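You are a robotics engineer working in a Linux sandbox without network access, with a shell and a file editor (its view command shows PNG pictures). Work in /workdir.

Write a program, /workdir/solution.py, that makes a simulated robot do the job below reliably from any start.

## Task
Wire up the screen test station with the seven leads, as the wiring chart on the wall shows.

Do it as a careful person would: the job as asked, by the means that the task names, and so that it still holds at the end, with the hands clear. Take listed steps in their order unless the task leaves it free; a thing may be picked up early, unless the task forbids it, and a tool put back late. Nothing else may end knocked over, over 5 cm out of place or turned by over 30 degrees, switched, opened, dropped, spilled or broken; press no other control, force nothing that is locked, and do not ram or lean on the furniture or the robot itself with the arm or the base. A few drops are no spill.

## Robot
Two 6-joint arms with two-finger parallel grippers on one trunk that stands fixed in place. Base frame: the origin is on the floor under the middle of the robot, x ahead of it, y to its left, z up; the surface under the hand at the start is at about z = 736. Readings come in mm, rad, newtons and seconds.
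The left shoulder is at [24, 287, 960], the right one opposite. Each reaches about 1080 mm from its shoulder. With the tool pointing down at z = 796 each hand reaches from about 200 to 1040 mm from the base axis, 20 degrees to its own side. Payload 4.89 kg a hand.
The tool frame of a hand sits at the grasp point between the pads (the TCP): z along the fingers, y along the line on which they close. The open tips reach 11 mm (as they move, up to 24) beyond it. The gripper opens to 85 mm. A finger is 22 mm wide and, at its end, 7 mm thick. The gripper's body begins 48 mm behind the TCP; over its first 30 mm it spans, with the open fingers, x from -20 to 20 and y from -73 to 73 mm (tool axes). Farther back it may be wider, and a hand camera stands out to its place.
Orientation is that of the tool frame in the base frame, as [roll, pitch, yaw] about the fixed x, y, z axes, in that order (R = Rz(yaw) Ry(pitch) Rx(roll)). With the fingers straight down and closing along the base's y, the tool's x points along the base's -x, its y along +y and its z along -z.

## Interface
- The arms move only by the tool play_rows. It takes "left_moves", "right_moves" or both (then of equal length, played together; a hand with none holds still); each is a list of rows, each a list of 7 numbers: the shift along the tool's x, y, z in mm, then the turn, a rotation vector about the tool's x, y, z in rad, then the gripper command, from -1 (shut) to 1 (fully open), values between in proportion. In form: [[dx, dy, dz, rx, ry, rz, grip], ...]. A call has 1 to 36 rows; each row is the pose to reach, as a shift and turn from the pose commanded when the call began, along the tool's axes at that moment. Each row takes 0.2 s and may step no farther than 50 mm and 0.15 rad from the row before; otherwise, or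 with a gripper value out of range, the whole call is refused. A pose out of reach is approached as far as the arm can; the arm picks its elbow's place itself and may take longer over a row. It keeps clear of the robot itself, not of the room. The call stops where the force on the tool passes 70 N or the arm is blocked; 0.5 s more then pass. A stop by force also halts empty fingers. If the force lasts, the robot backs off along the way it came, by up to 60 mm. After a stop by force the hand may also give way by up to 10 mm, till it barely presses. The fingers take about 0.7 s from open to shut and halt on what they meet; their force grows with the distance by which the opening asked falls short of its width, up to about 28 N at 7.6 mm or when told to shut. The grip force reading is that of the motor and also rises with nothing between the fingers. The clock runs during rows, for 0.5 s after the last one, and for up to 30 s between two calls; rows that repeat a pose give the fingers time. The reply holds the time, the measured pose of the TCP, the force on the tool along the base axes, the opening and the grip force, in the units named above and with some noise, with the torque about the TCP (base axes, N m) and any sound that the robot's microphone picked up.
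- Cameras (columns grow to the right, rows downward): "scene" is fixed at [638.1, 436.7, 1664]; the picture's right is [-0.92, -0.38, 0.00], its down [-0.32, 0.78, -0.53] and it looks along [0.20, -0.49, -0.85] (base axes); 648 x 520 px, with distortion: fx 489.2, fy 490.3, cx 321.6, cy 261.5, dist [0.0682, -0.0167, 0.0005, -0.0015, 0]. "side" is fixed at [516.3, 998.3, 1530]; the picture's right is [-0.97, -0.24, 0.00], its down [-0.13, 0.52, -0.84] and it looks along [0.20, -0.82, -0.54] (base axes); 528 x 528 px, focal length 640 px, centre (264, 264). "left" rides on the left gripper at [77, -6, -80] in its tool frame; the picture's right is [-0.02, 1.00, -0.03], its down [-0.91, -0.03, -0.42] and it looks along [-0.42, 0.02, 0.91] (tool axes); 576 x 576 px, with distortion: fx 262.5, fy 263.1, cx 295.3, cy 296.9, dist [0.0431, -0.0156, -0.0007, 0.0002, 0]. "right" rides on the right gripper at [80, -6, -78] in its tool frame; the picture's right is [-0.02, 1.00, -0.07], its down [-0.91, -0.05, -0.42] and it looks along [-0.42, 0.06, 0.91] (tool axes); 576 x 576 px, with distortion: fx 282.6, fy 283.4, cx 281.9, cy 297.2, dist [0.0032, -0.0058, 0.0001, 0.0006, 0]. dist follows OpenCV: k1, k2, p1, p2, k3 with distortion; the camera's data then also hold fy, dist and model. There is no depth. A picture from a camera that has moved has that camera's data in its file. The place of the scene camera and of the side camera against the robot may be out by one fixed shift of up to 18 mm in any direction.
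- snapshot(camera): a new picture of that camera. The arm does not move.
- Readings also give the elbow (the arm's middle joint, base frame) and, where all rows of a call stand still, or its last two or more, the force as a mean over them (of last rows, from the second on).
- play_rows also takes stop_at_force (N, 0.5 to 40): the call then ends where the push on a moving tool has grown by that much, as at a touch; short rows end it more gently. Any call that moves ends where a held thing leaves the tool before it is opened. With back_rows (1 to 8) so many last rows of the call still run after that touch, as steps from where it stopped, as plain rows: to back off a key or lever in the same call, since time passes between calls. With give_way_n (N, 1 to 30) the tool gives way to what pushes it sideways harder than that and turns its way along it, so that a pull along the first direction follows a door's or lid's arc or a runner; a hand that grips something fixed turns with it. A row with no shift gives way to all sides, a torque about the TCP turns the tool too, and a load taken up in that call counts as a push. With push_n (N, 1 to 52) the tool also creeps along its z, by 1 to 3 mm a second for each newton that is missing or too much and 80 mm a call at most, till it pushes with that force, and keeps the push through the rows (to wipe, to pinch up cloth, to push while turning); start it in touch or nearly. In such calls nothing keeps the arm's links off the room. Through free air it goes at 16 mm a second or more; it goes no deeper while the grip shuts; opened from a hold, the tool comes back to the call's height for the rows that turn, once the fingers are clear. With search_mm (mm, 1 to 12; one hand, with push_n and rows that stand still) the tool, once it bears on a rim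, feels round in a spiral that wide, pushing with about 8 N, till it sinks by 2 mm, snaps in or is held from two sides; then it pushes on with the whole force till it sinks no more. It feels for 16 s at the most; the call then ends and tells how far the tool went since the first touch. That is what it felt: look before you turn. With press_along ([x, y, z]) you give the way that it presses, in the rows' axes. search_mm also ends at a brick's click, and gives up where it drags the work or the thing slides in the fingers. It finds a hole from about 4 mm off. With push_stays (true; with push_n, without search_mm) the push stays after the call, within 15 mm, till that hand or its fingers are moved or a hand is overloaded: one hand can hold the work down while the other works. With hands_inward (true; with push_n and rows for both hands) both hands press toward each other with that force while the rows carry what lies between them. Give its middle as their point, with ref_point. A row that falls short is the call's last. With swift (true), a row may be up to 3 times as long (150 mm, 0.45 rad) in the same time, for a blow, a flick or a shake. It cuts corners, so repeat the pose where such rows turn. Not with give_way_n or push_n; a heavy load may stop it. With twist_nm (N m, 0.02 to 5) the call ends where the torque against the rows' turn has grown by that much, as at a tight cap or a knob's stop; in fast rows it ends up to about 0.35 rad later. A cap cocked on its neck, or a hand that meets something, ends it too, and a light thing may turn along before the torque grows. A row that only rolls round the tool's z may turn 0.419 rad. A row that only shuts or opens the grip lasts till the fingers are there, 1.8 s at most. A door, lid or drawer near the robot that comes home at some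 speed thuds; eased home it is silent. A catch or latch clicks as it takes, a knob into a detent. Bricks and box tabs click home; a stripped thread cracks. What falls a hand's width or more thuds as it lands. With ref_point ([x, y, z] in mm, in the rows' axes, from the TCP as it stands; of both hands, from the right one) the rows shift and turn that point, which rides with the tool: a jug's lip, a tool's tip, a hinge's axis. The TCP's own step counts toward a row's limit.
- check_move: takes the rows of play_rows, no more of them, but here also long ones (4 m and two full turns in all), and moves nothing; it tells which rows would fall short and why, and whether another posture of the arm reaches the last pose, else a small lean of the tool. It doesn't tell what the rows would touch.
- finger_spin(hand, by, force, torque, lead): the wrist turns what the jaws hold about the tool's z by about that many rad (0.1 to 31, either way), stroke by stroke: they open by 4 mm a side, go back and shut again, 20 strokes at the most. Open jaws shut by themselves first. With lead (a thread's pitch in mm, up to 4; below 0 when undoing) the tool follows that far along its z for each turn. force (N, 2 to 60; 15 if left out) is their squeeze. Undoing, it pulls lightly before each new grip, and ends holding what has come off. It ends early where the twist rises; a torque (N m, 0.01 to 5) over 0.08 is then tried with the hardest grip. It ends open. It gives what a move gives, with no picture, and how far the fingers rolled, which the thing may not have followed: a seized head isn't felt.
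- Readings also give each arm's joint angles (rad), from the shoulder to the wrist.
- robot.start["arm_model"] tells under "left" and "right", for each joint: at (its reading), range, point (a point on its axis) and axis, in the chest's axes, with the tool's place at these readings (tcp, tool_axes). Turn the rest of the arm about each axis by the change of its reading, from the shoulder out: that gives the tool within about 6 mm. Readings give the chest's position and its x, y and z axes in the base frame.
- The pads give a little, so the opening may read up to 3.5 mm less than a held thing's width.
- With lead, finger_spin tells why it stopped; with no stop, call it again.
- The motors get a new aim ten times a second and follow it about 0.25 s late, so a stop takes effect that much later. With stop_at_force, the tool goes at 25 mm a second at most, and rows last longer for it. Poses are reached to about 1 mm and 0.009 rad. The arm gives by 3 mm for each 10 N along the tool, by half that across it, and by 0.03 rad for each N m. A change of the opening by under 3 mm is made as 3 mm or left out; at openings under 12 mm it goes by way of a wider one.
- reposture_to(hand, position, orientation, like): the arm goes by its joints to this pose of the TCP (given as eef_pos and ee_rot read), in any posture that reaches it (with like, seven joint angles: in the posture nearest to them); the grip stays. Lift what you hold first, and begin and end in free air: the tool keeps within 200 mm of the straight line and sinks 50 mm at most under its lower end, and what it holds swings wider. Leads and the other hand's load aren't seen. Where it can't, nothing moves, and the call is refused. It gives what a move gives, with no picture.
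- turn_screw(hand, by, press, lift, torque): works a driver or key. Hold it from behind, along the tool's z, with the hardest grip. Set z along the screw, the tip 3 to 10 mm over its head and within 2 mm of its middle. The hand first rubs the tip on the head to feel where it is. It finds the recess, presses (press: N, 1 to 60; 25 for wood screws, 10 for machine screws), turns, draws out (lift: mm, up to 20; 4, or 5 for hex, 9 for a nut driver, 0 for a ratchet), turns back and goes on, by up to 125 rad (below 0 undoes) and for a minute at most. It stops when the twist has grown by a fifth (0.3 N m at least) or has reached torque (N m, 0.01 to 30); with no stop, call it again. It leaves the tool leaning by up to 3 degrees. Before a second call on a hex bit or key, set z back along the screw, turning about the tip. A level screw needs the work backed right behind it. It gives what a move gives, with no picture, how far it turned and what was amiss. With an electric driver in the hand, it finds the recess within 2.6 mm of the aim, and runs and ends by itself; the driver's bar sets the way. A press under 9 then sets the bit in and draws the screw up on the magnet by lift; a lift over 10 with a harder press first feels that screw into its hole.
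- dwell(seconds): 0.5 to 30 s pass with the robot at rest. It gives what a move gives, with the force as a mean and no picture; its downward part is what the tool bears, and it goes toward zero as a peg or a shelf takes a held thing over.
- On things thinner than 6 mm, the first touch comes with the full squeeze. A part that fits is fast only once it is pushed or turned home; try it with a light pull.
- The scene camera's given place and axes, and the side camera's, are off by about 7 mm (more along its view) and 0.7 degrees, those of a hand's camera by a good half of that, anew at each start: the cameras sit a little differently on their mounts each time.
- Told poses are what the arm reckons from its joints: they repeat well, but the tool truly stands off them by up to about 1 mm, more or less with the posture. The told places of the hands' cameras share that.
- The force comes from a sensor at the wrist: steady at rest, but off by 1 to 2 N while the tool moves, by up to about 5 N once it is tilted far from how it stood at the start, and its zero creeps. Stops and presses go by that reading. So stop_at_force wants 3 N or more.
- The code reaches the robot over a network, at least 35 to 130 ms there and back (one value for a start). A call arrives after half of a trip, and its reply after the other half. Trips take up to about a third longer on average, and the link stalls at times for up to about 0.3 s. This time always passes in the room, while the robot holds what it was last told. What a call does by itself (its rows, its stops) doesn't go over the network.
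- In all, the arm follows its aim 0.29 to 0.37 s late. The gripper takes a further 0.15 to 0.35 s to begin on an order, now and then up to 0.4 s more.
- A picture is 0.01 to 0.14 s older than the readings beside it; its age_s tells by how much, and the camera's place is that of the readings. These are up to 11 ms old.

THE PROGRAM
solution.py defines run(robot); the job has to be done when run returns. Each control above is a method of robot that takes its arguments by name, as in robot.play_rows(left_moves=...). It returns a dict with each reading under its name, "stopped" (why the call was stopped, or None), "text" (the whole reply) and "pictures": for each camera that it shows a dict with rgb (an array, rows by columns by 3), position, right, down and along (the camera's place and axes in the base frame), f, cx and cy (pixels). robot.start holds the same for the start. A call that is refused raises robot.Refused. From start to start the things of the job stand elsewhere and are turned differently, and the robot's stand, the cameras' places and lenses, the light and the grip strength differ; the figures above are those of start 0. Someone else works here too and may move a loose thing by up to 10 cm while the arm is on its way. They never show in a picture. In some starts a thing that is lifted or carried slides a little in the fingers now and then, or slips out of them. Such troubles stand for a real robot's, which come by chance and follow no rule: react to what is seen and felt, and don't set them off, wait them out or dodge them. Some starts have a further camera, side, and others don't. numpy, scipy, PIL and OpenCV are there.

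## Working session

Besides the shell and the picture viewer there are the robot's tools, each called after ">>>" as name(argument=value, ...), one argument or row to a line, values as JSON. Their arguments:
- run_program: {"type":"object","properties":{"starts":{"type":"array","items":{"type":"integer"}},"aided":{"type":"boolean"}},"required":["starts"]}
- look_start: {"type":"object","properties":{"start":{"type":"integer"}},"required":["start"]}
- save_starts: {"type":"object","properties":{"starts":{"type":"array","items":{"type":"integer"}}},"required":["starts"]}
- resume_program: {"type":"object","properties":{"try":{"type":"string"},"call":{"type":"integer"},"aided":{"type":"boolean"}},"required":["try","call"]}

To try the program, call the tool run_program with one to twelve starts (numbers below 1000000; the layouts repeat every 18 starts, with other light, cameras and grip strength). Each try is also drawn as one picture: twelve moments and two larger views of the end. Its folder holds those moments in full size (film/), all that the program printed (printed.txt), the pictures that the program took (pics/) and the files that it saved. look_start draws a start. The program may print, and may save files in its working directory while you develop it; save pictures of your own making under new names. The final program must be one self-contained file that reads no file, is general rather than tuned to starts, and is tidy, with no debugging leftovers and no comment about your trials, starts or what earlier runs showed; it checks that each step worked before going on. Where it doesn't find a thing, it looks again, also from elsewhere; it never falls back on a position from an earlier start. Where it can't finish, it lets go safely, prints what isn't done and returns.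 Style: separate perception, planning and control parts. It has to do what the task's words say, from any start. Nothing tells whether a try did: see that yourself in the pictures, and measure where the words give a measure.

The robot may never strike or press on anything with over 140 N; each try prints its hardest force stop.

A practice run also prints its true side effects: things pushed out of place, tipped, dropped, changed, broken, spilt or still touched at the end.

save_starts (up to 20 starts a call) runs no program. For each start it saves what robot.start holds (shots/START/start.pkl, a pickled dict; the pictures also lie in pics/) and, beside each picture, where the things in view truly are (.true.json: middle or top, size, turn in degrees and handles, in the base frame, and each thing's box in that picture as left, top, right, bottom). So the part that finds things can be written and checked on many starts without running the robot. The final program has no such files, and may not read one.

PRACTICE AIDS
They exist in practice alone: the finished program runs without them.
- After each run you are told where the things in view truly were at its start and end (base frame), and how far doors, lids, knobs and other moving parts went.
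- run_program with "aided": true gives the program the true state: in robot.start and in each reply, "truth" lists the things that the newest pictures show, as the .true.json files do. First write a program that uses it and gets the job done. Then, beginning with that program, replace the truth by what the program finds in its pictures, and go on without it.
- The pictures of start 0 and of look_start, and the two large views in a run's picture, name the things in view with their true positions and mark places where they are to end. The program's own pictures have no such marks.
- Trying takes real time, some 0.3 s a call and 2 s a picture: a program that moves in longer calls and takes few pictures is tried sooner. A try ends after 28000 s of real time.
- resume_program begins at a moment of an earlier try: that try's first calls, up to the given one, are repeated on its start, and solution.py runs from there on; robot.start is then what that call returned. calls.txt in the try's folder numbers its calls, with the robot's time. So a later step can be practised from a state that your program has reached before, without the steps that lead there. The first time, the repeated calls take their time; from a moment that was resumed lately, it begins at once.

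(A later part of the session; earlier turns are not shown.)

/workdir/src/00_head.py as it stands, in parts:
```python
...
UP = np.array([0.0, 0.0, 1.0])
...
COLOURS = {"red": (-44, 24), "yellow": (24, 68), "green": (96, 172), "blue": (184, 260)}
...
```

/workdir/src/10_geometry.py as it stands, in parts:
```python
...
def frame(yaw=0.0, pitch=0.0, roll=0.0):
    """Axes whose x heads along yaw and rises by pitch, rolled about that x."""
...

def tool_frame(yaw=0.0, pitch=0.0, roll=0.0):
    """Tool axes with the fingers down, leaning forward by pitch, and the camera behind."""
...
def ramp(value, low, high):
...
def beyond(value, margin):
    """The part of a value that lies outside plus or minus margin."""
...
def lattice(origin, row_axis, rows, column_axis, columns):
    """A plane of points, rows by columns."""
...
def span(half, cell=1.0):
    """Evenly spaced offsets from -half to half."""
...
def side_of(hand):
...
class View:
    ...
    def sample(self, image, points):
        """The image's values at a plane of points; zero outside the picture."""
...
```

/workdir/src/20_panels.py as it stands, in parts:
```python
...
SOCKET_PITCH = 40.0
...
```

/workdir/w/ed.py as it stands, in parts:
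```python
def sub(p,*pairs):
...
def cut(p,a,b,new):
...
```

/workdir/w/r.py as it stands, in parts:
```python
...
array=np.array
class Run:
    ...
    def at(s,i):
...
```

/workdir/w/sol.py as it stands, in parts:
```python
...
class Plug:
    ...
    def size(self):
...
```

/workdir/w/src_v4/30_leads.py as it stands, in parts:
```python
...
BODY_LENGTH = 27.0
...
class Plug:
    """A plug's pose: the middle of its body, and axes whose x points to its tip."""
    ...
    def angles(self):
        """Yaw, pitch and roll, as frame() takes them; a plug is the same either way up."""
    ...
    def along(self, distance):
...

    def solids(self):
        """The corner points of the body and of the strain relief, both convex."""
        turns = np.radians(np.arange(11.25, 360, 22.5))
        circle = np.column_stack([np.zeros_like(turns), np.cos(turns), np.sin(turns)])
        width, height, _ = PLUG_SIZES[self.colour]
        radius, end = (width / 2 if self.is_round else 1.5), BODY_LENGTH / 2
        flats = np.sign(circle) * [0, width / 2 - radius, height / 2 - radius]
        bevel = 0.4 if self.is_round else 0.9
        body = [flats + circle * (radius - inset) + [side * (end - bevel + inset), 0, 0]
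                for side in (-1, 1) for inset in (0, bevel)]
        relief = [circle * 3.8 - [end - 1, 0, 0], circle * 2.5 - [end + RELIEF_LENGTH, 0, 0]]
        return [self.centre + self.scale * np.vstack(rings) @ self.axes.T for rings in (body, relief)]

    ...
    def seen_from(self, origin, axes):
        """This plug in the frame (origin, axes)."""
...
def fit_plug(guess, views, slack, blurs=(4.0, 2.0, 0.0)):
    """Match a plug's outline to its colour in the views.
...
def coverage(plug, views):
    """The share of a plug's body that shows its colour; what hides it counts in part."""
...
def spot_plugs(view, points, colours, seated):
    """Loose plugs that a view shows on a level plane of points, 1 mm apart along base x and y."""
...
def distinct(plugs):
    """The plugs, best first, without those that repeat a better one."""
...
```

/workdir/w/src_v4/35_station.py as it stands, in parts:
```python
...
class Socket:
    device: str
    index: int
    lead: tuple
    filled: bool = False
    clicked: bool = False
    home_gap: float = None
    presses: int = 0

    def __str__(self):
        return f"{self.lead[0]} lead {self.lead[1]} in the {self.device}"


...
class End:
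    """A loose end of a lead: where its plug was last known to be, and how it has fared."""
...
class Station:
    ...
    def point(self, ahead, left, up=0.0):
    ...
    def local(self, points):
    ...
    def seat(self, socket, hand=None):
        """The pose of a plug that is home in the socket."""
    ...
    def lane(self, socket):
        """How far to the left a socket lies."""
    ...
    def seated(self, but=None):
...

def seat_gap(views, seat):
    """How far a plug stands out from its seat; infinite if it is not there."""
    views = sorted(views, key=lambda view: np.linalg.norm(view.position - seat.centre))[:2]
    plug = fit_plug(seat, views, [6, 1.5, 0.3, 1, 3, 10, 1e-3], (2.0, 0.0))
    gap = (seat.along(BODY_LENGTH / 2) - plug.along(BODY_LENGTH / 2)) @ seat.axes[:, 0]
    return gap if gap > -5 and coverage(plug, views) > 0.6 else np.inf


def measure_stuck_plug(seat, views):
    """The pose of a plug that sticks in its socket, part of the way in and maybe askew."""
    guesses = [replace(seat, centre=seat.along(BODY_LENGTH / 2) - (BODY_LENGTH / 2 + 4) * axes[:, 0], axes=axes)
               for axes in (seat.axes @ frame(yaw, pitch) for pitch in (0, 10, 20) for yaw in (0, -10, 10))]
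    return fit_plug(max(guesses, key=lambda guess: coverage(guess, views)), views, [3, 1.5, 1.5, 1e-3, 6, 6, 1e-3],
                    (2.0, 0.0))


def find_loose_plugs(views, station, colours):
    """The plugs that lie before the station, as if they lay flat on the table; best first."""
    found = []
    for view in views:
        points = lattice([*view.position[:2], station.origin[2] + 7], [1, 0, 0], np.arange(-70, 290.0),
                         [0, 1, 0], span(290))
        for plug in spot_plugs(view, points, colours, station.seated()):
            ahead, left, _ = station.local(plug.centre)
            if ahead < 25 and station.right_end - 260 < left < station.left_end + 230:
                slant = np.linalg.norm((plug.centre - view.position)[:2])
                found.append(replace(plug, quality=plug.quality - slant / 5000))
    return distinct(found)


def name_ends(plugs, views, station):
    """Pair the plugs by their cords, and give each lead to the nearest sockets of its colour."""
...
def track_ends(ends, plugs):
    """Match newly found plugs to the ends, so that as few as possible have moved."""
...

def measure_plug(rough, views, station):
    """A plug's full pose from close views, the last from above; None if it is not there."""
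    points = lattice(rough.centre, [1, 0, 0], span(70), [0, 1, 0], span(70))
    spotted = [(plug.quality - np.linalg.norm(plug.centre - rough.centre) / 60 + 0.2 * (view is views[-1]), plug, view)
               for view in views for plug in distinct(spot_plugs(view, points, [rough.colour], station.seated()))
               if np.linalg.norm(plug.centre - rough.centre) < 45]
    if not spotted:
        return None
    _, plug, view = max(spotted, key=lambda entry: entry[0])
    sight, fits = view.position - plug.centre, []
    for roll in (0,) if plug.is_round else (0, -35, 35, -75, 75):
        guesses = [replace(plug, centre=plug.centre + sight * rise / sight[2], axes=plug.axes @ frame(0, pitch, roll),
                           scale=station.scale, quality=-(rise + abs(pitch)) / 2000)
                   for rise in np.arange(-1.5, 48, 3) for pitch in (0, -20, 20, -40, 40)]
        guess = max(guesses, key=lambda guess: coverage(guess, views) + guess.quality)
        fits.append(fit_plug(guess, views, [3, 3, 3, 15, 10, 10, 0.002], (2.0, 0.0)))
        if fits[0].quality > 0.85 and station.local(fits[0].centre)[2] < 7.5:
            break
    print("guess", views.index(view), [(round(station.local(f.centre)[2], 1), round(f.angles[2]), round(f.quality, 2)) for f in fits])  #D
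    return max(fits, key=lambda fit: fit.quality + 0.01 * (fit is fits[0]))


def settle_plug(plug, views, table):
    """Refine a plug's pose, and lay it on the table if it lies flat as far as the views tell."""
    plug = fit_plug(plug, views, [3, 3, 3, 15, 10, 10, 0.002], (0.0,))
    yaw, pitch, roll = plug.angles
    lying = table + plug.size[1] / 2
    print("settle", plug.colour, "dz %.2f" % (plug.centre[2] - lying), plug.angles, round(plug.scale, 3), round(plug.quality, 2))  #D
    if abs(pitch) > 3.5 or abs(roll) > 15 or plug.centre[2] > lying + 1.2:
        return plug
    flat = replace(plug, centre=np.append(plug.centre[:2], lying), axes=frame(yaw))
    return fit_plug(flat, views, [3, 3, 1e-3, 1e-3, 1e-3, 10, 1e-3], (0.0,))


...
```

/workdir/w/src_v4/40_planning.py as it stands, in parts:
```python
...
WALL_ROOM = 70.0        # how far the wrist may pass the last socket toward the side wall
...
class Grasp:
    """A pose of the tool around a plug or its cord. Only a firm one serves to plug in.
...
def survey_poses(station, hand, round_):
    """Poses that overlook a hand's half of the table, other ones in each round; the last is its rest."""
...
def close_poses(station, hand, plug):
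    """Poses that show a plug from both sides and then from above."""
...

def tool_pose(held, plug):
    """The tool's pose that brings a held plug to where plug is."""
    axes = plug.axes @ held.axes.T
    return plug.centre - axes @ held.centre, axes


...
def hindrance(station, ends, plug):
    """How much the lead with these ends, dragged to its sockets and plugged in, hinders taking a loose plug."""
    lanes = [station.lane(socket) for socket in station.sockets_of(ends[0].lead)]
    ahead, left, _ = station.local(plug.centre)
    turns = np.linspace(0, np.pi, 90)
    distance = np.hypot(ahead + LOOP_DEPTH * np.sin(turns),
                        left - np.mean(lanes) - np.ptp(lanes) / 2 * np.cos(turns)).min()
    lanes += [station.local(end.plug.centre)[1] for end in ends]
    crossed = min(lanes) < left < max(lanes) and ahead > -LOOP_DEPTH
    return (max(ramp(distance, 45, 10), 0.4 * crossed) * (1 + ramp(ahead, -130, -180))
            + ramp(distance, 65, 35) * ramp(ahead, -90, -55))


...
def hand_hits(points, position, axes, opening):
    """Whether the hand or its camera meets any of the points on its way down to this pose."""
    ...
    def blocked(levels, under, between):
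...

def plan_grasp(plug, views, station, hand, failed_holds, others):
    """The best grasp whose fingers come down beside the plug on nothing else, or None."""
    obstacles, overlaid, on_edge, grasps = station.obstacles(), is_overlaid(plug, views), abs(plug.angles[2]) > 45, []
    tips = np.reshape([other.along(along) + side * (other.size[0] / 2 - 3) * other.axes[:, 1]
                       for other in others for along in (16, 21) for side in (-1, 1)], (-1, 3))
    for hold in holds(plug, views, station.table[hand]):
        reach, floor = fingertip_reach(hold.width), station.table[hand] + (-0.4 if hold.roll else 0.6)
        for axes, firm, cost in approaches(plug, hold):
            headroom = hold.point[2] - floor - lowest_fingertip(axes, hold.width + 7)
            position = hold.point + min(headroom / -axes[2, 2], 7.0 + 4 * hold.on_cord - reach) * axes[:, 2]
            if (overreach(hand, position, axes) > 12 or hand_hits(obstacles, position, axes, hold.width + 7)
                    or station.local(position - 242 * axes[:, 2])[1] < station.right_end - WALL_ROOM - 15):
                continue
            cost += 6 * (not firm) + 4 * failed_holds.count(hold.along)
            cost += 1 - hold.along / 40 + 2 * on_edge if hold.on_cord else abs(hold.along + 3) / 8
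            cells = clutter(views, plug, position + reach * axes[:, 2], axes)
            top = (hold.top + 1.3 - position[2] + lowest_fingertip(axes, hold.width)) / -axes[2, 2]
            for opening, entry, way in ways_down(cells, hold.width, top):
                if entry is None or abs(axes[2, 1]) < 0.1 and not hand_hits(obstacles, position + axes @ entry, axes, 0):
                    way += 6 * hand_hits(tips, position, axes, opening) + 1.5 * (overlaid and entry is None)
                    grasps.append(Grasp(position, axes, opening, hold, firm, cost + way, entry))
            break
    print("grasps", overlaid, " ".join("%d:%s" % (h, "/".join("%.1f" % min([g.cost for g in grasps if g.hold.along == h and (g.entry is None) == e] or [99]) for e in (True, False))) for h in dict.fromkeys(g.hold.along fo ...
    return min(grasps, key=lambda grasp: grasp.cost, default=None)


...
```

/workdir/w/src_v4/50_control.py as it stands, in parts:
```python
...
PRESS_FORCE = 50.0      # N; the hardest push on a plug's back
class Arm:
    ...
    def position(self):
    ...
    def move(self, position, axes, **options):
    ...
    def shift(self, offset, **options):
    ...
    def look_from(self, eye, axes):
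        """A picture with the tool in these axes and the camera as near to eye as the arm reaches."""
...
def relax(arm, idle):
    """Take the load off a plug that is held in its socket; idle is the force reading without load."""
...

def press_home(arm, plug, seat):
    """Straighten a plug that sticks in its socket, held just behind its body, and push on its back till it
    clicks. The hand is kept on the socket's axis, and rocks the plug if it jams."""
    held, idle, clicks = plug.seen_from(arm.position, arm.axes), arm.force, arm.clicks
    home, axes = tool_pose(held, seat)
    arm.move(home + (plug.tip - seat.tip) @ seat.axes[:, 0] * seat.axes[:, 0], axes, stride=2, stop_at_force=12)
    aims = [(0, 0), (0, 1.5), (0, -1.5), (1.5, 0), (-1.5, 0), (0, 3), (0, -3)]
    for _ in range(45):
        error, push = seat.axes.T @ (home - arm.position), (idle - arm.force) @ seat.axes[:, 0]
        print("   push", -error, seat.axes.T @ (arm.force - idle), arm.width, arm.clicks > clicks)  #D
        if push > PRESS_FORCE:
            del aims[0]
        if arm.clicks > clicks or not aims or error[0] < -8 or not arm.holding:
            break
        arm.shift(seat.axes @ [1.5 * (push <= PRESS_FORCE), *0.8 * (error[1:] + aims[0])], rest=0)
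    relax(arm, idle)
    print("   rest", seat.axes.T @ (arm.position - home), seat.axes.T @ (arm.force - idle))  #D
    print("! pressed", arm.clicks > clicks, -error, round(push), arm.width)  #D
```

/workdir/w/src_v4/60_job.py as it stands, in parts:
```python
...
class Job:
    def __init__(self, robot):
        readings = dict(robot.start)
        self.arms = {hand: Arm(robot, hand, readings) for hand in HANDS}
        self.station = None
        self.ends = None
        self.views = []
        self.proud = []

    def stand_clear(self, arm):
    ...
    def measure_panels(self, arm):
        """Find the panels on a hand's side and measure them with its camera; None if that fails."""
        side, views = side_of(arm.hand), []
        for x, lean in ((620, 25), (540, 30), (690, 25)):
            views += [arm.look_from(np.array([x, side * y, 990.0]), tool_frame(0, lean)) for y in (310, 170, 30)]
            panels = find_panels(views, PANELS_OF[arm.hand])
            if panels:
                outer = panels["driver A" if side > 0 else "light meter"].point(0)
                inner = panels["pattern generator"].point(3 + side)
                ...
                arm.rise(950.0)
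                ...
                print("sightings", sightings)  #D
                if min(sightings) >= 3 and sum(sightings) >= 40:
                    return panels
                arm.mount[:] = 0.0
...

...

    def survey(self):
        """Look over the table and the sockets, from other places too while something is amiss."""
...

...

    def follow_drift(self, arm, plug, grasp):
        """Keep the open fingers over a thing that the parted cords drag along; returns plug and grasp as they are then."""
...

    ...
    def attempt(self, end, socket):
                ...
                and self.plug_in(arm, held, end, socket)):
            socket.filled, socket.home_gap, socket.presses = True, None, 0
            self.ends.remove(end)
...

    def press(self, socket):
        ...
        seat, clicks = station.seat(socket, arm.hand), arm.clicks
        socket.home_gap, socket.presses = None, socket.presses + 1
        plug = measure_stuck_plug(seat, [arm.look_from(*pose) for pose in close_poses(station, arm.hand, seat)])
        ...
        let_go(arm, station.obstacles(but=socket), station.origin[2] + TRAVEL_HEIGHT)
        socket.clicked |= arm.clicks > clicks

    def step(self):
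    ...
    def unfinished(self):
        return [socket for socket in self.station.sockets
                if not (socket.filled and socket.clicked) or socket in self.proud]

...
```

View /workdir/w/o.png

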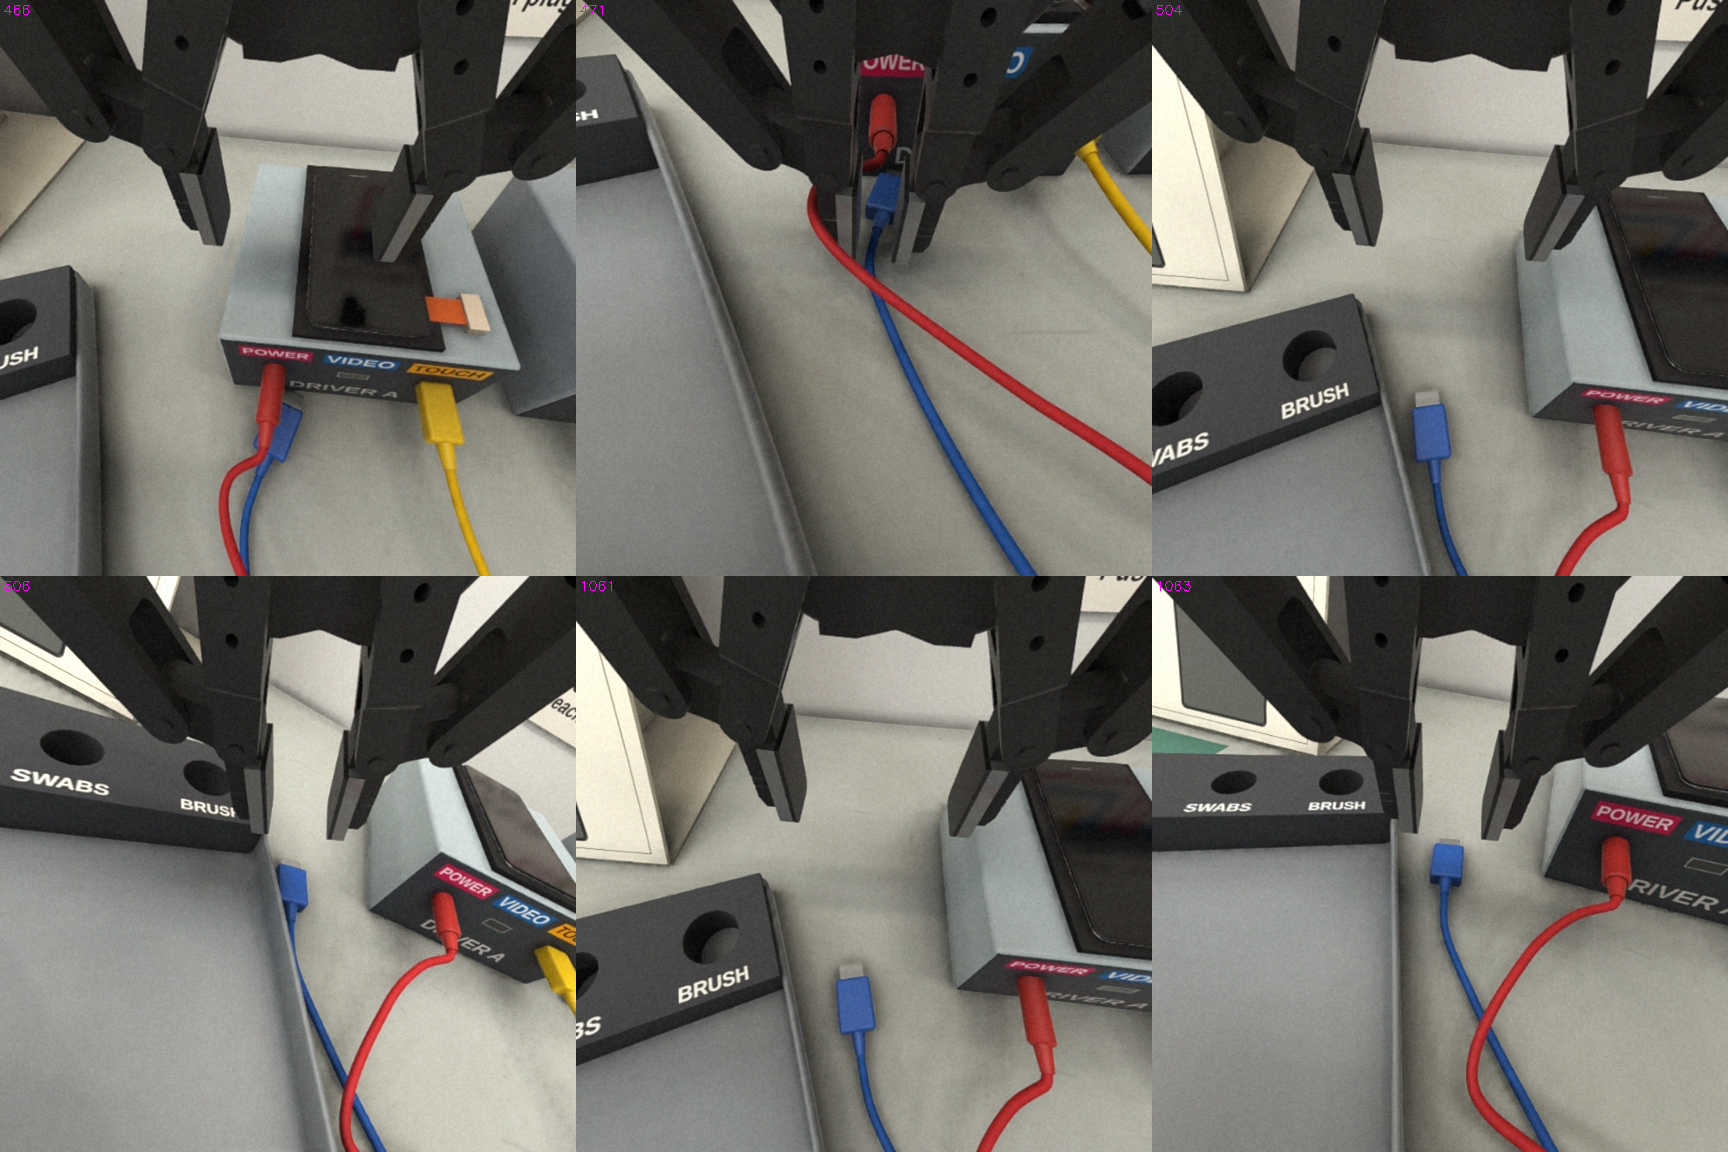

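```bash
cd /workdir/w && python3 - <<'E'
from ed import *
sub('35_station.py','''    home_gap: float = None
    presses: int = 0

    def __str__(self):
        return f"{self.lead[0]} lead {self.lead[1]} in the {self.device}"
''','''    misfit: float = 0.0
    presses: int = 0

    def __str__(self):
        return f"{self.lead[0]} lead {self.lead[1]} in the {self.device}"

    @property
    def done(self):
        """Whether its plug has clicked and is still home. Each press since then outweighs some of what is seen."""
        return self.filled and self.clicked and self.misfit < min(0.5 + 0.5 * self.presses, 1.5)
''','''def find_loose_plugs(''','''def seating_error(seat, views):
    """How far a plug is from home, a tilt included, by the nearest close views; infinite if it is not there."""
    views = nearest_views(views, seat.centre, 3)
    plug = measure_stuck_plug(seat, views)
    tilt = np.linalg.norm((plug.angles - seat.angles)[:2])
    print("seat", seat.colour, "%.1f" % plug.gap_to(seat), plug.angles - seat.angles, "q %.2f c %.2f" % (plug.quality, coverage(plug, views)))  #D
    return plug.gap_to(seat) + 0.1 * beyond(tilt, 5.0) if coverage(plug, views) > 0.65 else np.inf


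def find_loose_plugs(''')
cut('35_station.py','def seat_gap(','def measure_stuck_plug','''def nearest_views(views, point, count):
    return sorted(views, key=lambda view: np.linalg.norm(view.position - point))[:count]


def looks_filled(seat, views):
    """Whether views from afar show a plug in or near its seat."""
    views = nearest_views(views, seat.centre, 2)
    plug = fit_plug(seat, views, [6, 1.5, 0.3, 1, 3, 10, 1e-3], (2.0, 0.0))
    return abs(plug.gap_to(seat)) < 5 and coverage(plug, views) > 0.7


''')
cut('35_station.py','def measure_plug(','def settle_plug','''def raise_plug(flat, sight, views, station):
    """The full pose of a plug that was spotted along a line of sight, as if it lay flat."""
    fits = []
    for roll in (0,) if flat.is_round else (0, -35, 35, -75, 75):
        guesses = [replace(flat, centre=flat.centre + sight * rise / sight[2], axes=flat.axes @ frame(0, pitch, roll),
                           scale=station.scale, quality=-(rise + abs(pitch)) / 2000)
                   for rise in np.arange(-1.5, 48, 3) for pitch in (0, -20, 20, -40, 40)]
        guess = max(guesses, key=lambda guess: coverage(guess, views) + guess.quality)
        fits.append(fit_plug(guess, views, [3, 3, 3, 15, 10, 10, 0.002], (2.0, 0.0)))
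        if fits[0].quality > 0.85 and station.local(fits[0].centre)[2] < 7.5:
            break
    print("guess", len(views), [(round(station.local(f.centre)[2], 1), round(f.angles[2]), round(f.quality, 2)) for f in fits])  #D
    return max(fits, key=lambda fit: fit.quality + 0.01 * (fit is fits[0]))


def measure_plug(rough, views, station):
    """A plug's full pose, from a close view on each side and one from above; None if it is not there.
    Also returns the views that show it: one from the side may be blocked."""
    def miss(plug):
        return np.linalg.norm(plug.centre - rough.centre)

    points = lattice(rough.centre, [1, 0, 0], span(70), [0, 1, 0], span(70))
    spotted = [(plug.quality - miss(plug) / 60 + 0.2 * (view is views[-1]), plug, view) for view in views
               for plug in distinct(spot_plugs(view, points, [rough.colour], station.seated())) if miss(plug) < 45]
    if not spotted:
        return None, views
    _, flat, view = max(spotted, key=lambda entry: entry[0])
    fits = []
    for some in (views, views[1:], views[::2]):
        fits.append((raise_plug(flat, view.position - flat.centre, some, station), some))
        if fits[0][0].quality > 0.72:
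            break
    return max(fits, key=lambda fit: fit[0].quality + 0.15 * len(fit[1]))


''')
sub('30_leads.py','''    def solids(self):''','''    def gap_to(self, seat):
        """How far the body's front stands back from that of a seated plug."""
        return (seat.along(BODY_LENGTH / 2) - self.along(BODY_LENGTH / 2)) @ seat.axes[:, 0]

    def solids(self):''')
sub('40_planning.py','''def tool_pose(''','''def inspection_poses(station, hand, sockets):
    """Poses that look straight down on the plugs in these sockets, and then the hand's rest."""
    lanes = [station.lane(socket) for socket in sockets]
    lefts = np.linspace(min(lanes) - WALL_ROOM, max(lanes) + WALL_ROOM, 3 + int(np.ptp(lanes) / 65))
    return [*((station.point(-48, left, 195), tool_frame(station.yaw, 5)) for left in lefts),
            survey_poses(station, hand, 0)[-1]]


def tool_pose(''',
'''            + ramp(distance, 65, 35) * ramp(ahead, -90, -55))''','''            + 2.5 * ramp(distance, 65, 35) * ramp(ahead, -85, -45))''',
'''                       for other in others for along in (16, 21) for side in (-1, 1)], (-1, 3))
''','''                       for other in others for along in (16, 21) for side in (-1, 1)], (-1, 3))
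    roots = [np.reshape([seated.along(-back) for seated in station.seated()], (-1, 3)) for back in (27, 31, 35)]
''','''                    way += 6 * hand_hits(tips, position, axes, opening) + 1.5 * (overlaid and entry is None)
''','''                    way += 6 * hand_hits(tips, position, axes, opening) + 1.5 * (overlaid and entry is None)
                    way += sum(3.5 * hand_hits(points, position, axes, opening) for points in roots)
''')
cut('50_control.py','def press_home(',None,'''def press_home(arm, plug, seat, clicked):
    """Straighten a plug that sticks in its socket, held just behind its body, and push on its back till it
    clicks. The hand is kept on the socket's axis, and rocks the plug if it jams. A plug that has clicked
    before and has only been nudged gets a lighter push."""
    held, idle, clicks = plug.seen_from(arm.position, arm.axes), arm.force, arm.clicks
    home, axes = tool_pose(held, seat)
    arm.move(home - plug.gap_to(seat) * seat.axes[:, 0], axes, stride=2, stop_at_force=12)
    most, aims = PRESS_FORCE, [(0, 0), (0, 1.5), (0, -1.5), (1.5, 0), (-1.5, 0), (0, 3), (0, -3)]
    if clicked and plug.gap_to(seat) < 2.5:
        most, aims = 0.6 * PRESS_FORCE, aims[:1]
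    for _ in range(45):
        error, push = seat.axes.T @ (home - arm.position), (idle - arm.force) @ seat.axes[:, 0]
        print("   push", -error, seat.axes.T @ (arm.force - idle), arm.width, arm.clicks > clicks)  #D
        if push > most:
            del aims[0]
        if arm.clicks > clicks or not aims or error[0] < -8 or not arm.holding:
            break
        arm.shift(seat.axes @ [1.5 * (push <= most), *0.8 * (error[1:] + aims[0])], rest=0)
    relax(arm, idle)
    print("   rest", seat.axes.T @ (arm.position - home), seat.axes.T @ (arm.force - idle))  #D
    print("! pressed", arm.clicks > clicks, -error, round(push), arm.width)  #D
''')
cut('60_job.py','    def survey(self):','    def follow_drift','''    def inspect(self, sockets):
        """Look closely at how the plugs sit in these sockets; one that has come out is a loose end again."""
        station = self.station
        for hand, arm in self.arms.items():
            own = [socket for socket in sockets if side_of(hand) * (station.lane(socket) + SOCKET_PITCH / 2) > 0]
            views = [arm.look_from(*pose) for pose in inspection_poses(station, hand, own)] if own else []
            for socket in own:
                socket.misfit = seating_error(station.seat(socket, hand), views)
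                if not socket.done: print("! doubts", str(socket), round(socket.misfit, 1))  #D
                if np.isinf(socket.misfit):
                    socket.filled = False
                    self.ends.append(End(socket.lead, station.seat(socket)))

    def survey(self):
        """Look over the sockets and the table, from other places too while a loose end is missing.
        Once all plugs are in, each is inspected."""
        station = self.station
        for round_ in range(3):
            self.views = [arm.look_from(*pose) for arm in sorted(self.arms.values(), key=lambda arm: arm.position[2])
                          for pose in survey_poses(station, arm.hand, round_)]
            if round_ == 0:
                self.inspect([socket for socket in station.sockets
                              if socket.filled and not (self.ends and looks_filled(station.seat(socket), self.views))])
            plugs = [plug for plug in find_loose_plugs(self.views, station, list(COLOURS))
                     if plug.quality > 0.62 - 0.06 * round_]
            if self.ends is None:
                self.ends = name_ends(plugs, self.views, station)
            track_ends(self.ends, plugs)
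            print("FILLED", "".join(str(int(s.filled)) for s in station.sockets))  #D
            print("survey", len(plugs), " ".join("%s%s(%d,%d,%d|%d)" % (e.lead[0][0], e.lead[1][0], *station.local(e.plug.centre)[:2], e.plug.angles[0], 100 * e.plug.quality * e.seen) for e in self.ends), "extra", [(p.colour, station.local(p.centre)[:2], round(p.quality, 2)) for p in plugs if all(e.plug is not p for e in self.ends)])  #D
            if all(end.seen for end in self.ends):
                return

    def study(self, arm, end):
        """Look closely at a loose end; returns the views, its plug (or None) and the best grasp (or None)."""
        station = self.station
        views = [arm.look_from(*pose) for pose in close_poses(station, arm.hand, end.plug)]
        plug, showing = measure_plug(end.plug, views, station)
        if plug is None:
            print("! no plug", end.lead)  #D
            return views, None, None
        if len(showing) < 3: print("! blocked view")  #D
        others = [other.plug for other in self.ends
                  if other.seen and other is not end and np.linalg.norm((other.plug.centre - plug.centre)[:2]) > 8]
        grasp = plan_grasp(plug, views, station, arm.hand, end.failed_holds, others)
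        print("plug" if grasp else "! no grasp", station.local(plug.centre), plug.angles, round(plug.quality, 2), *(("hold", grasp.hold.along, grasp.firm, round(grasp.cost, 1), grasp.entry) if grasp else ()))  #D
        return showing, plug, grasp

''')
sub('60_job.py','''        self.proud = []
''','','''socket.filled, socket.home_gap, socket.presses = True, None, 0''','''socket.filled, socket.misfit, socket.presses = True, 0.0, 0''',
'''socket.home_gap, socket.presses = None, socket.presses + 1''','''socket.misfit, socket.presses = 0.0, socket.presses + 1''',
'''press_home(arm, plug, seat)''','''press_home(arm, plug, seat, socket.clicked)''',
'''        socket.clicked |= arm.clicks > clicks
''','''        if arm.clicks > clicks:
            socket.clicked, socket.presses = True, 0
''','''        return [socket for socket in self.station.sockets
                if not (socket.filled and socket.clicked) or socket in self.proud]''','''        return [socket for socket in self.station.sockets if not socket.done]''',
'''        for x, lean in ((620, 25), (540, 30), (690, 25)):''','''        for x, lean, least in ((620, 25, 3), (540, 30, 2), (690, 25, 0)):''',
'''min(sightings) >= 3 and''','''min(sightings) >= least and''')
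E
python3 build.py
cat > t27.py <<'E'
from r import *
sol.print=lambda *a:0
for s in sys.argv[1:]:
    R=Run(s); S=[(i,n,t) for i,(n,t) in enumerate(R.lines) if t.startswith(('STEP','! STEP'))]+[(len(R.lines),0,'')]
    for (i,n,t),(j,_,_) in zip(S,S[1:]):
        if not t.startswith('STEP'): continue
        T=[x for _,x in R.lines[i:j]]; txt=' '.join(T)
        m=re.match(r"STEP \('(\w+)'.*\[(.*)\] -> .* (\w+)$",t); loc=array(m[2].split(),float); h=m[3]
        if not any(x.startswith('plug') for x in T): continue
        pl=[x for x in T if x.startswith('plug')][0]; q=float(re.search(r'(\S+) hold',pl)[1])
        if loc[0]<-75 and q>.75: continue
        st=R.at(n); vs=[R.view(k) for k in [k for k in R.snaps if k>n][:3]]
        plug,sh=measure_plug(Plug(m[1],st.point(*loc),np.eye(3)),vs,st)
        al=float(re.search(r'hold (\S+)',pl)[1])
        g=plan_grasp(plug,vs,st,h,[],[])
        if g is None: print(s,n,'none'); continue
        if g.hold.along!=al or q<.75 or 'missed' in txt: print(s,n,m[1],loc[:2].round(),plug.angles.round(),'q',q,round(plug.quality,2),len(sh),'|',al,'->',g.hold.along,g.firm,round(g.cost,1),g.entry is not None,'def' if 'deferred' in txt else 'MISS' if 'missed' in txt else 'ok',flush=True)
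E
python3 t27.py 17/16 17/17 17/22 17/23 17/24 > a.txt & python3 t27.py 17/25 17/26 17/27 17/28 17/29 17/30 > b.txt; wait; cat a.txt b.txt
```

```text
17/16 371 blue [-63.  22.] [ 44. -10.   1.] q 0.94 0.94 3 | -3.0 -> -6.5 True 7.4 False ok
17/16 789 yellow [ -20. -343.] [40.  1. -0.] q 0.94 0.94 3 | -35.5 -> -59.5 False 9.3 True def
17/16 825 yellow [ -21. -343.] [40.  1.  0.] q 0.94 0.94 3 | -35.5 -> -51.5 False 9.1 True ok
17/16 956 yellow [ -63. -379.] [-78.   0.   5.] q 0.94 0.94 3 | -3.0 -> -35.5 False 8.7 True ok
17/17 840 yellow [ -72. -312.] [-31.   3.  -2.] q 0.63 0.63 3 | -43.5 -> -43.5 False 8.7 False def
17/17 858 yellow [ -69. -294.] [-31.   1.   0.] q 0.74 0.75 3 | -51.5 -> -51.5 False 8.3 False ok
17/22 621 yellow [-107.   78.] [ 5.  2. -5.] q 0.75 0.75 3 | -27.5 -> -35.5 False 9.2 True ok
17/22 1038 blue [-37.  74.] [28. -8.  2.] q 0.77 0.76 3 | -10.0 -> -27.5 False 9.0 True MISS
17/22 1075 blue [-38.  74.] [29. -5.  3.] q 0.79 0.8 3 | -6.5 -> -27.5 False 8.8 True MISS
17/22 1167 blue [-42.  78.] [33. -6.  2.] q 0.79 0.79 3 | -10.0 -> -27.5 False 9.0 True ok
17/23 271 red [-53. 226.] [25.  1.  0.] q 0.93 0.93 3 | -10.0 -> -10 True 5.8 True MISS
17/23 300 red [-51. 224.] [24.  1.  0.] q 0.93 0.93 3 | -10.0 -> -3 True 4.2 False ok
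17/23 398 blue [-43. 266.] [-16.   2.  -3.] q 0.91 0.92 3 | -3.0 -> -10 True 5.2 True MISS
17/23 430 blue [-21. 273.] [-22.   1.  -3.] q 0.91 0.92 3 | -27.5 -> -35.5 False 12.2 True MISS
17/23 498 blue [-12. 361.] [11.  1. -1.] q 0.6 0.91 2 | 5.0 -> -6.5 True 2.7 True MISS
17/23 523 blue [-11. 361.] [11.  1. -0.] q 0.57 0.91 2 | -10.0 -> -10 True 2.4 True MISS
17/23 548 blue [-12. 362.] [11.  1. -1.] q 0.58 0.93 2 | -6.5 -> -3 True 2.3 True MISS
17/23 791 blue [-116.  -25.] [-49.   1.   3.] q 0.74 0.74 3 | -35.5 -> -35.5 False 8.7 True def
17/23 809 blue [-105.   -5.] [-55.   2.  -6.] q 0.71 0.72 3 | -27.5 -> -27.5 False 7.7 False def
17/23 827 blue [-115.  -24.] [-49.   1.   2.] q 0.74 0.74 3 | -35.5 -> -35.5 False 8.7 True ok
17/24 537 blue [ -42. -138.] [-21.   1.   0.] q 0.92 0.92 3 | -6.5 -> -27.5 False 8.5 True MISS
17/24 612 blue [ -32. -140.] [-10.   1.   2.] q 0.92 0.92 3 | -10.0 -> -35.5 False 7.9 False MISS
17/24 641 blue [ -32. -140.] [-10.   1.   2.] q 0.92 0.92 3 | -6.5 -> -35.5 False 8.8 True MISS
17/24 670 blue [ -31. -140.] [-10.   1.  -1.] q 0.94 0.94 3 | -10.0 -> -35.5 False 8.8 True ok
17/26 616 blue [-53. 289.] [73.  1. -1.] q 0.86 0.86 3 | -35.5 -> -43.5 False 9.0 True MISS
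17/26 644 blue [-28. 264.] [64. -1. -4.] q 0.83 0.83 3 | -43.5 -> -43.5 False 9.6 True MISS
17/26 678 blue [-20. 275.] [16. -2. 12.] q 0.79 0.79 3 | -27.5 -> -35.5 False 13.5 True MISS
17/26 707 blue [-20. 271.] [22. -4. -2.] q 0.83 0.83 3 | -35.5 -> -35.5 False 12.5 True MISS
17/26 822 blue [-12. 263.] [-109.    0.    4.] q 0.49 0.5 3 | -139.5 -> -139.5 False 140.2 False MISS
17/26 859 blue [-12. 263.] [71.  1. -4.] q 0.49 0.62 3 | -139.5 -> -139.5 False 11.3 True MISS
17/26 1169 blue [-12. 263.] [71.  2. -4.] q 0.61 0.62 3 | -139.5 -> -139.5 False 11.3 True ok
17/26 1218 blue [-28. 201.] [12.  0.  2.] q 0.92 0.92 3 | -10.0 -> -35.5 False 12.1 True MISS
17/26 1248 blue [-28. 202.] [12.  0.  1.] q 0.92 0.92 3 | -6.5 -> -35.5 False 8.8 True MISS
17/26 1278 blue [-27. 201.] [12.  0.  1.] q 0.91 0.91 3 | -6.5 -> -35.5 False 8.9 True MISS
17/26 1320 blue [-27. 201.] [12.  0.  0.] q 0.93 0.92 3 | -10.0 -> -35.5 False 8.8 True MISS
17/26 1414 blue [-28. 201.] [12.  0. -1.] q 0.93 0.93 3 | -10.0 -> -35.5 False 8.7 True MISS
17/26 1442 blue [-28. 201.] [11.  0.  0.] q 0.93 0.93 3 | -27.5 -> -35.5 False 8.7 True ok
17/28 103 yellow [-85.  64.] [18.  4.  3.] q 0.72 0.72 3 | 13.0 -> 5 False 7.0 False def
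17/28 748 green [ -22. -301.] [-23.   1.   0.] q 0.92 0.92 3 | -67.5 -> -67.5 False 9.8 True MISS
17/28 876 green [ -41. -360.] [-34.   3.   0.] q 0.57 0.57 3 | -139.5 -> -139.5 False 14.7 True def
17/28 906 green [ -53. -363.] [-36.   3.   0.] q 0.41 0.39 3 | -139.5 -> -123.5 False 10.9 True ok
17/28 1060 green [ -58. -190.] [-22. -18.   0.] q 0.67 0.88 2 | -6.5 -> -10 True 7.5 True ok
17/30 240 blue [-25. 274.] [-12.   0.   2.] q 0.92 0.92 3 | -3.0 -> -3 True 3.7 True MISS
17/30 364 blue [-45. 268.] [20.  1.  2.] q 0.91 0.91 3 | -6.5 -> -3 True 0.0 False ok
```

```bash
cd /workdir && grep -hv '#D$' src/*.py | awk 'length>120'
```

```text
    own, coloured, chroma = (view.sample(image, points) for image in (view.masks[plug.colour], view.coloured, view.chroma))
    points = np.vstack([lattice(plug.centre + rise * UP, plug.axes[:, 0], np.arange(21, 36.0), frame(plug.angles[0])[:, 1],
                if entry is None or abs(axes[2, 1]) < 0.1 and not hand_hits(obstacles, position + axes @ entry, axes, 0):
        """Keep the open fingers over a thing that the parted cords drag along; returns plug and grasp as they are then."""
```

```bash
cd /workdir/w && python3 - <<'E'
from ed import *
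sub('35_station.py','''    own, coloured, chroma = (view.sample(image, points) for image in (view.masks[plug.colour], view.coloured, view.chroma))
''','''    own, coloured, chroma = (view.sample(image, points)
                             for image in (view.masks[plug.colour], view.coloured, view.chroma))
''')
sub('40_planning.py','''    points = np.vstack([lattice(plug.centre + rise * UP, plug.axes[:, 0], np.arange(21, 36.0), frame(plug.angles[0])[:, 1],
                                span(plug.size[0] / 2)) for rise in np.arange(6, 36, 2.0)])
''','''    level = lattice(plug.centre, plug.axes[:, 0], np.arange(21, 36.0),
                    frame(plug.angles[0])[:, 1], span(plug.size[0] / 2))
    points = np.vstack([level + rise * UP for rise in np.arange(6, 36, 2.0)])
''','''                if entry is None or abs(axes[2, 1]) < 0.1 and not hand_hits(obstacles, position + axes @ entry, axes, 0):
                    way += 6 * hand_hits(tips, position, axes, opening) + 1.5 * (overlaid and entry is None)
                    way += sum(3.5 * hand_hits(points, position, axes, opening) for points in roots)
                    grasps.append(Grasp(position, axes, opening, hold, firm, cost + way, entry))
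''','''                if entry is None:
                    way += 1.5 * overlaid
                elif abs(axes[2, 1]) > 0.1 or hand_hits(obstacles, position + axes @ entry, axes, 0):
                    continue
                way += sum(harm * hand_hits(points, position, axes, opening) for points, harm in hazards)
                grasps.append(Grasp(position, axes, opening, hold, firm, cost + way, entry))
''','''    tips = np.reshape([other.along(along) + side * (other.size[0] / 2 - 3) * other.axes[:, 1]
                       for other in others for along in (16, 21) for side in (-1, 1)], (-1, 3))
    roots = [np.reshape([seated.along(-back) for seated in station.seated()], (-1, 3)) for back in (27, 31, 35)]
''','''    hazards = finger_hazards(station, others)
''','''def plan_grasp(''','''def finger_hazards(station, loose):
    """Points that the fingers had better miss, with a cost: the metal tips of these loose plugs,
    and the stiff start of each seated plug's cord."""
    tips = [plug.along(along) + side * (plug.size[0] / 2 - 3) * plug.axes[:, 1]
            for plug in loose for along in (16, 21) for side in (-1, 1)]
    roots = [([plug.along(-back) for plug in station.seated()], 3.5) for back in (27, 31, 35)]
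    return [(np.reshape(points, (-1, 3)), cost) for points, cost in [(tips, 6.0), *roots]]


def plan_grasp(''')
sub('60_job.py','''        """Keep the open fingers over a thing that the parted cords drag along; returns plug and grasp as they are then."""''',
'''        """Keep the open fingers over a thing that the parted cords drag along; returns the moved plug and grasp."""''')
E
python3 build.py; python3 t27.py 17/24; python3 build.py dev; cd ..; python3 -c "import solution"; grep -hv '#D$' src/*.py | awk 'length>120'
```

```text
17/24 537 blue [ -42. -138.] [-21.   1.   0.] q 0.92 0.92 3 | -6.5 -> -27.5 False 8.5 True MISS
17/24 612 blue [ -32. -140.] [-10.   1.   2.] q 0.92 0.92 3 | -10.0 -> -35.5 False 7.9 False MISS
17/24 641 blue [ -32. -140.] [-10.   1.   2.] q 0.92 0.92 3 | -6.5 -> -35.5 False 8.8 True MISS
17/24 670 blue [ -31. -140.] [-10.   1.  -1.] q 0.94 0.94 3 | -10.0 -> -35.5 False 8.8 True ok
```

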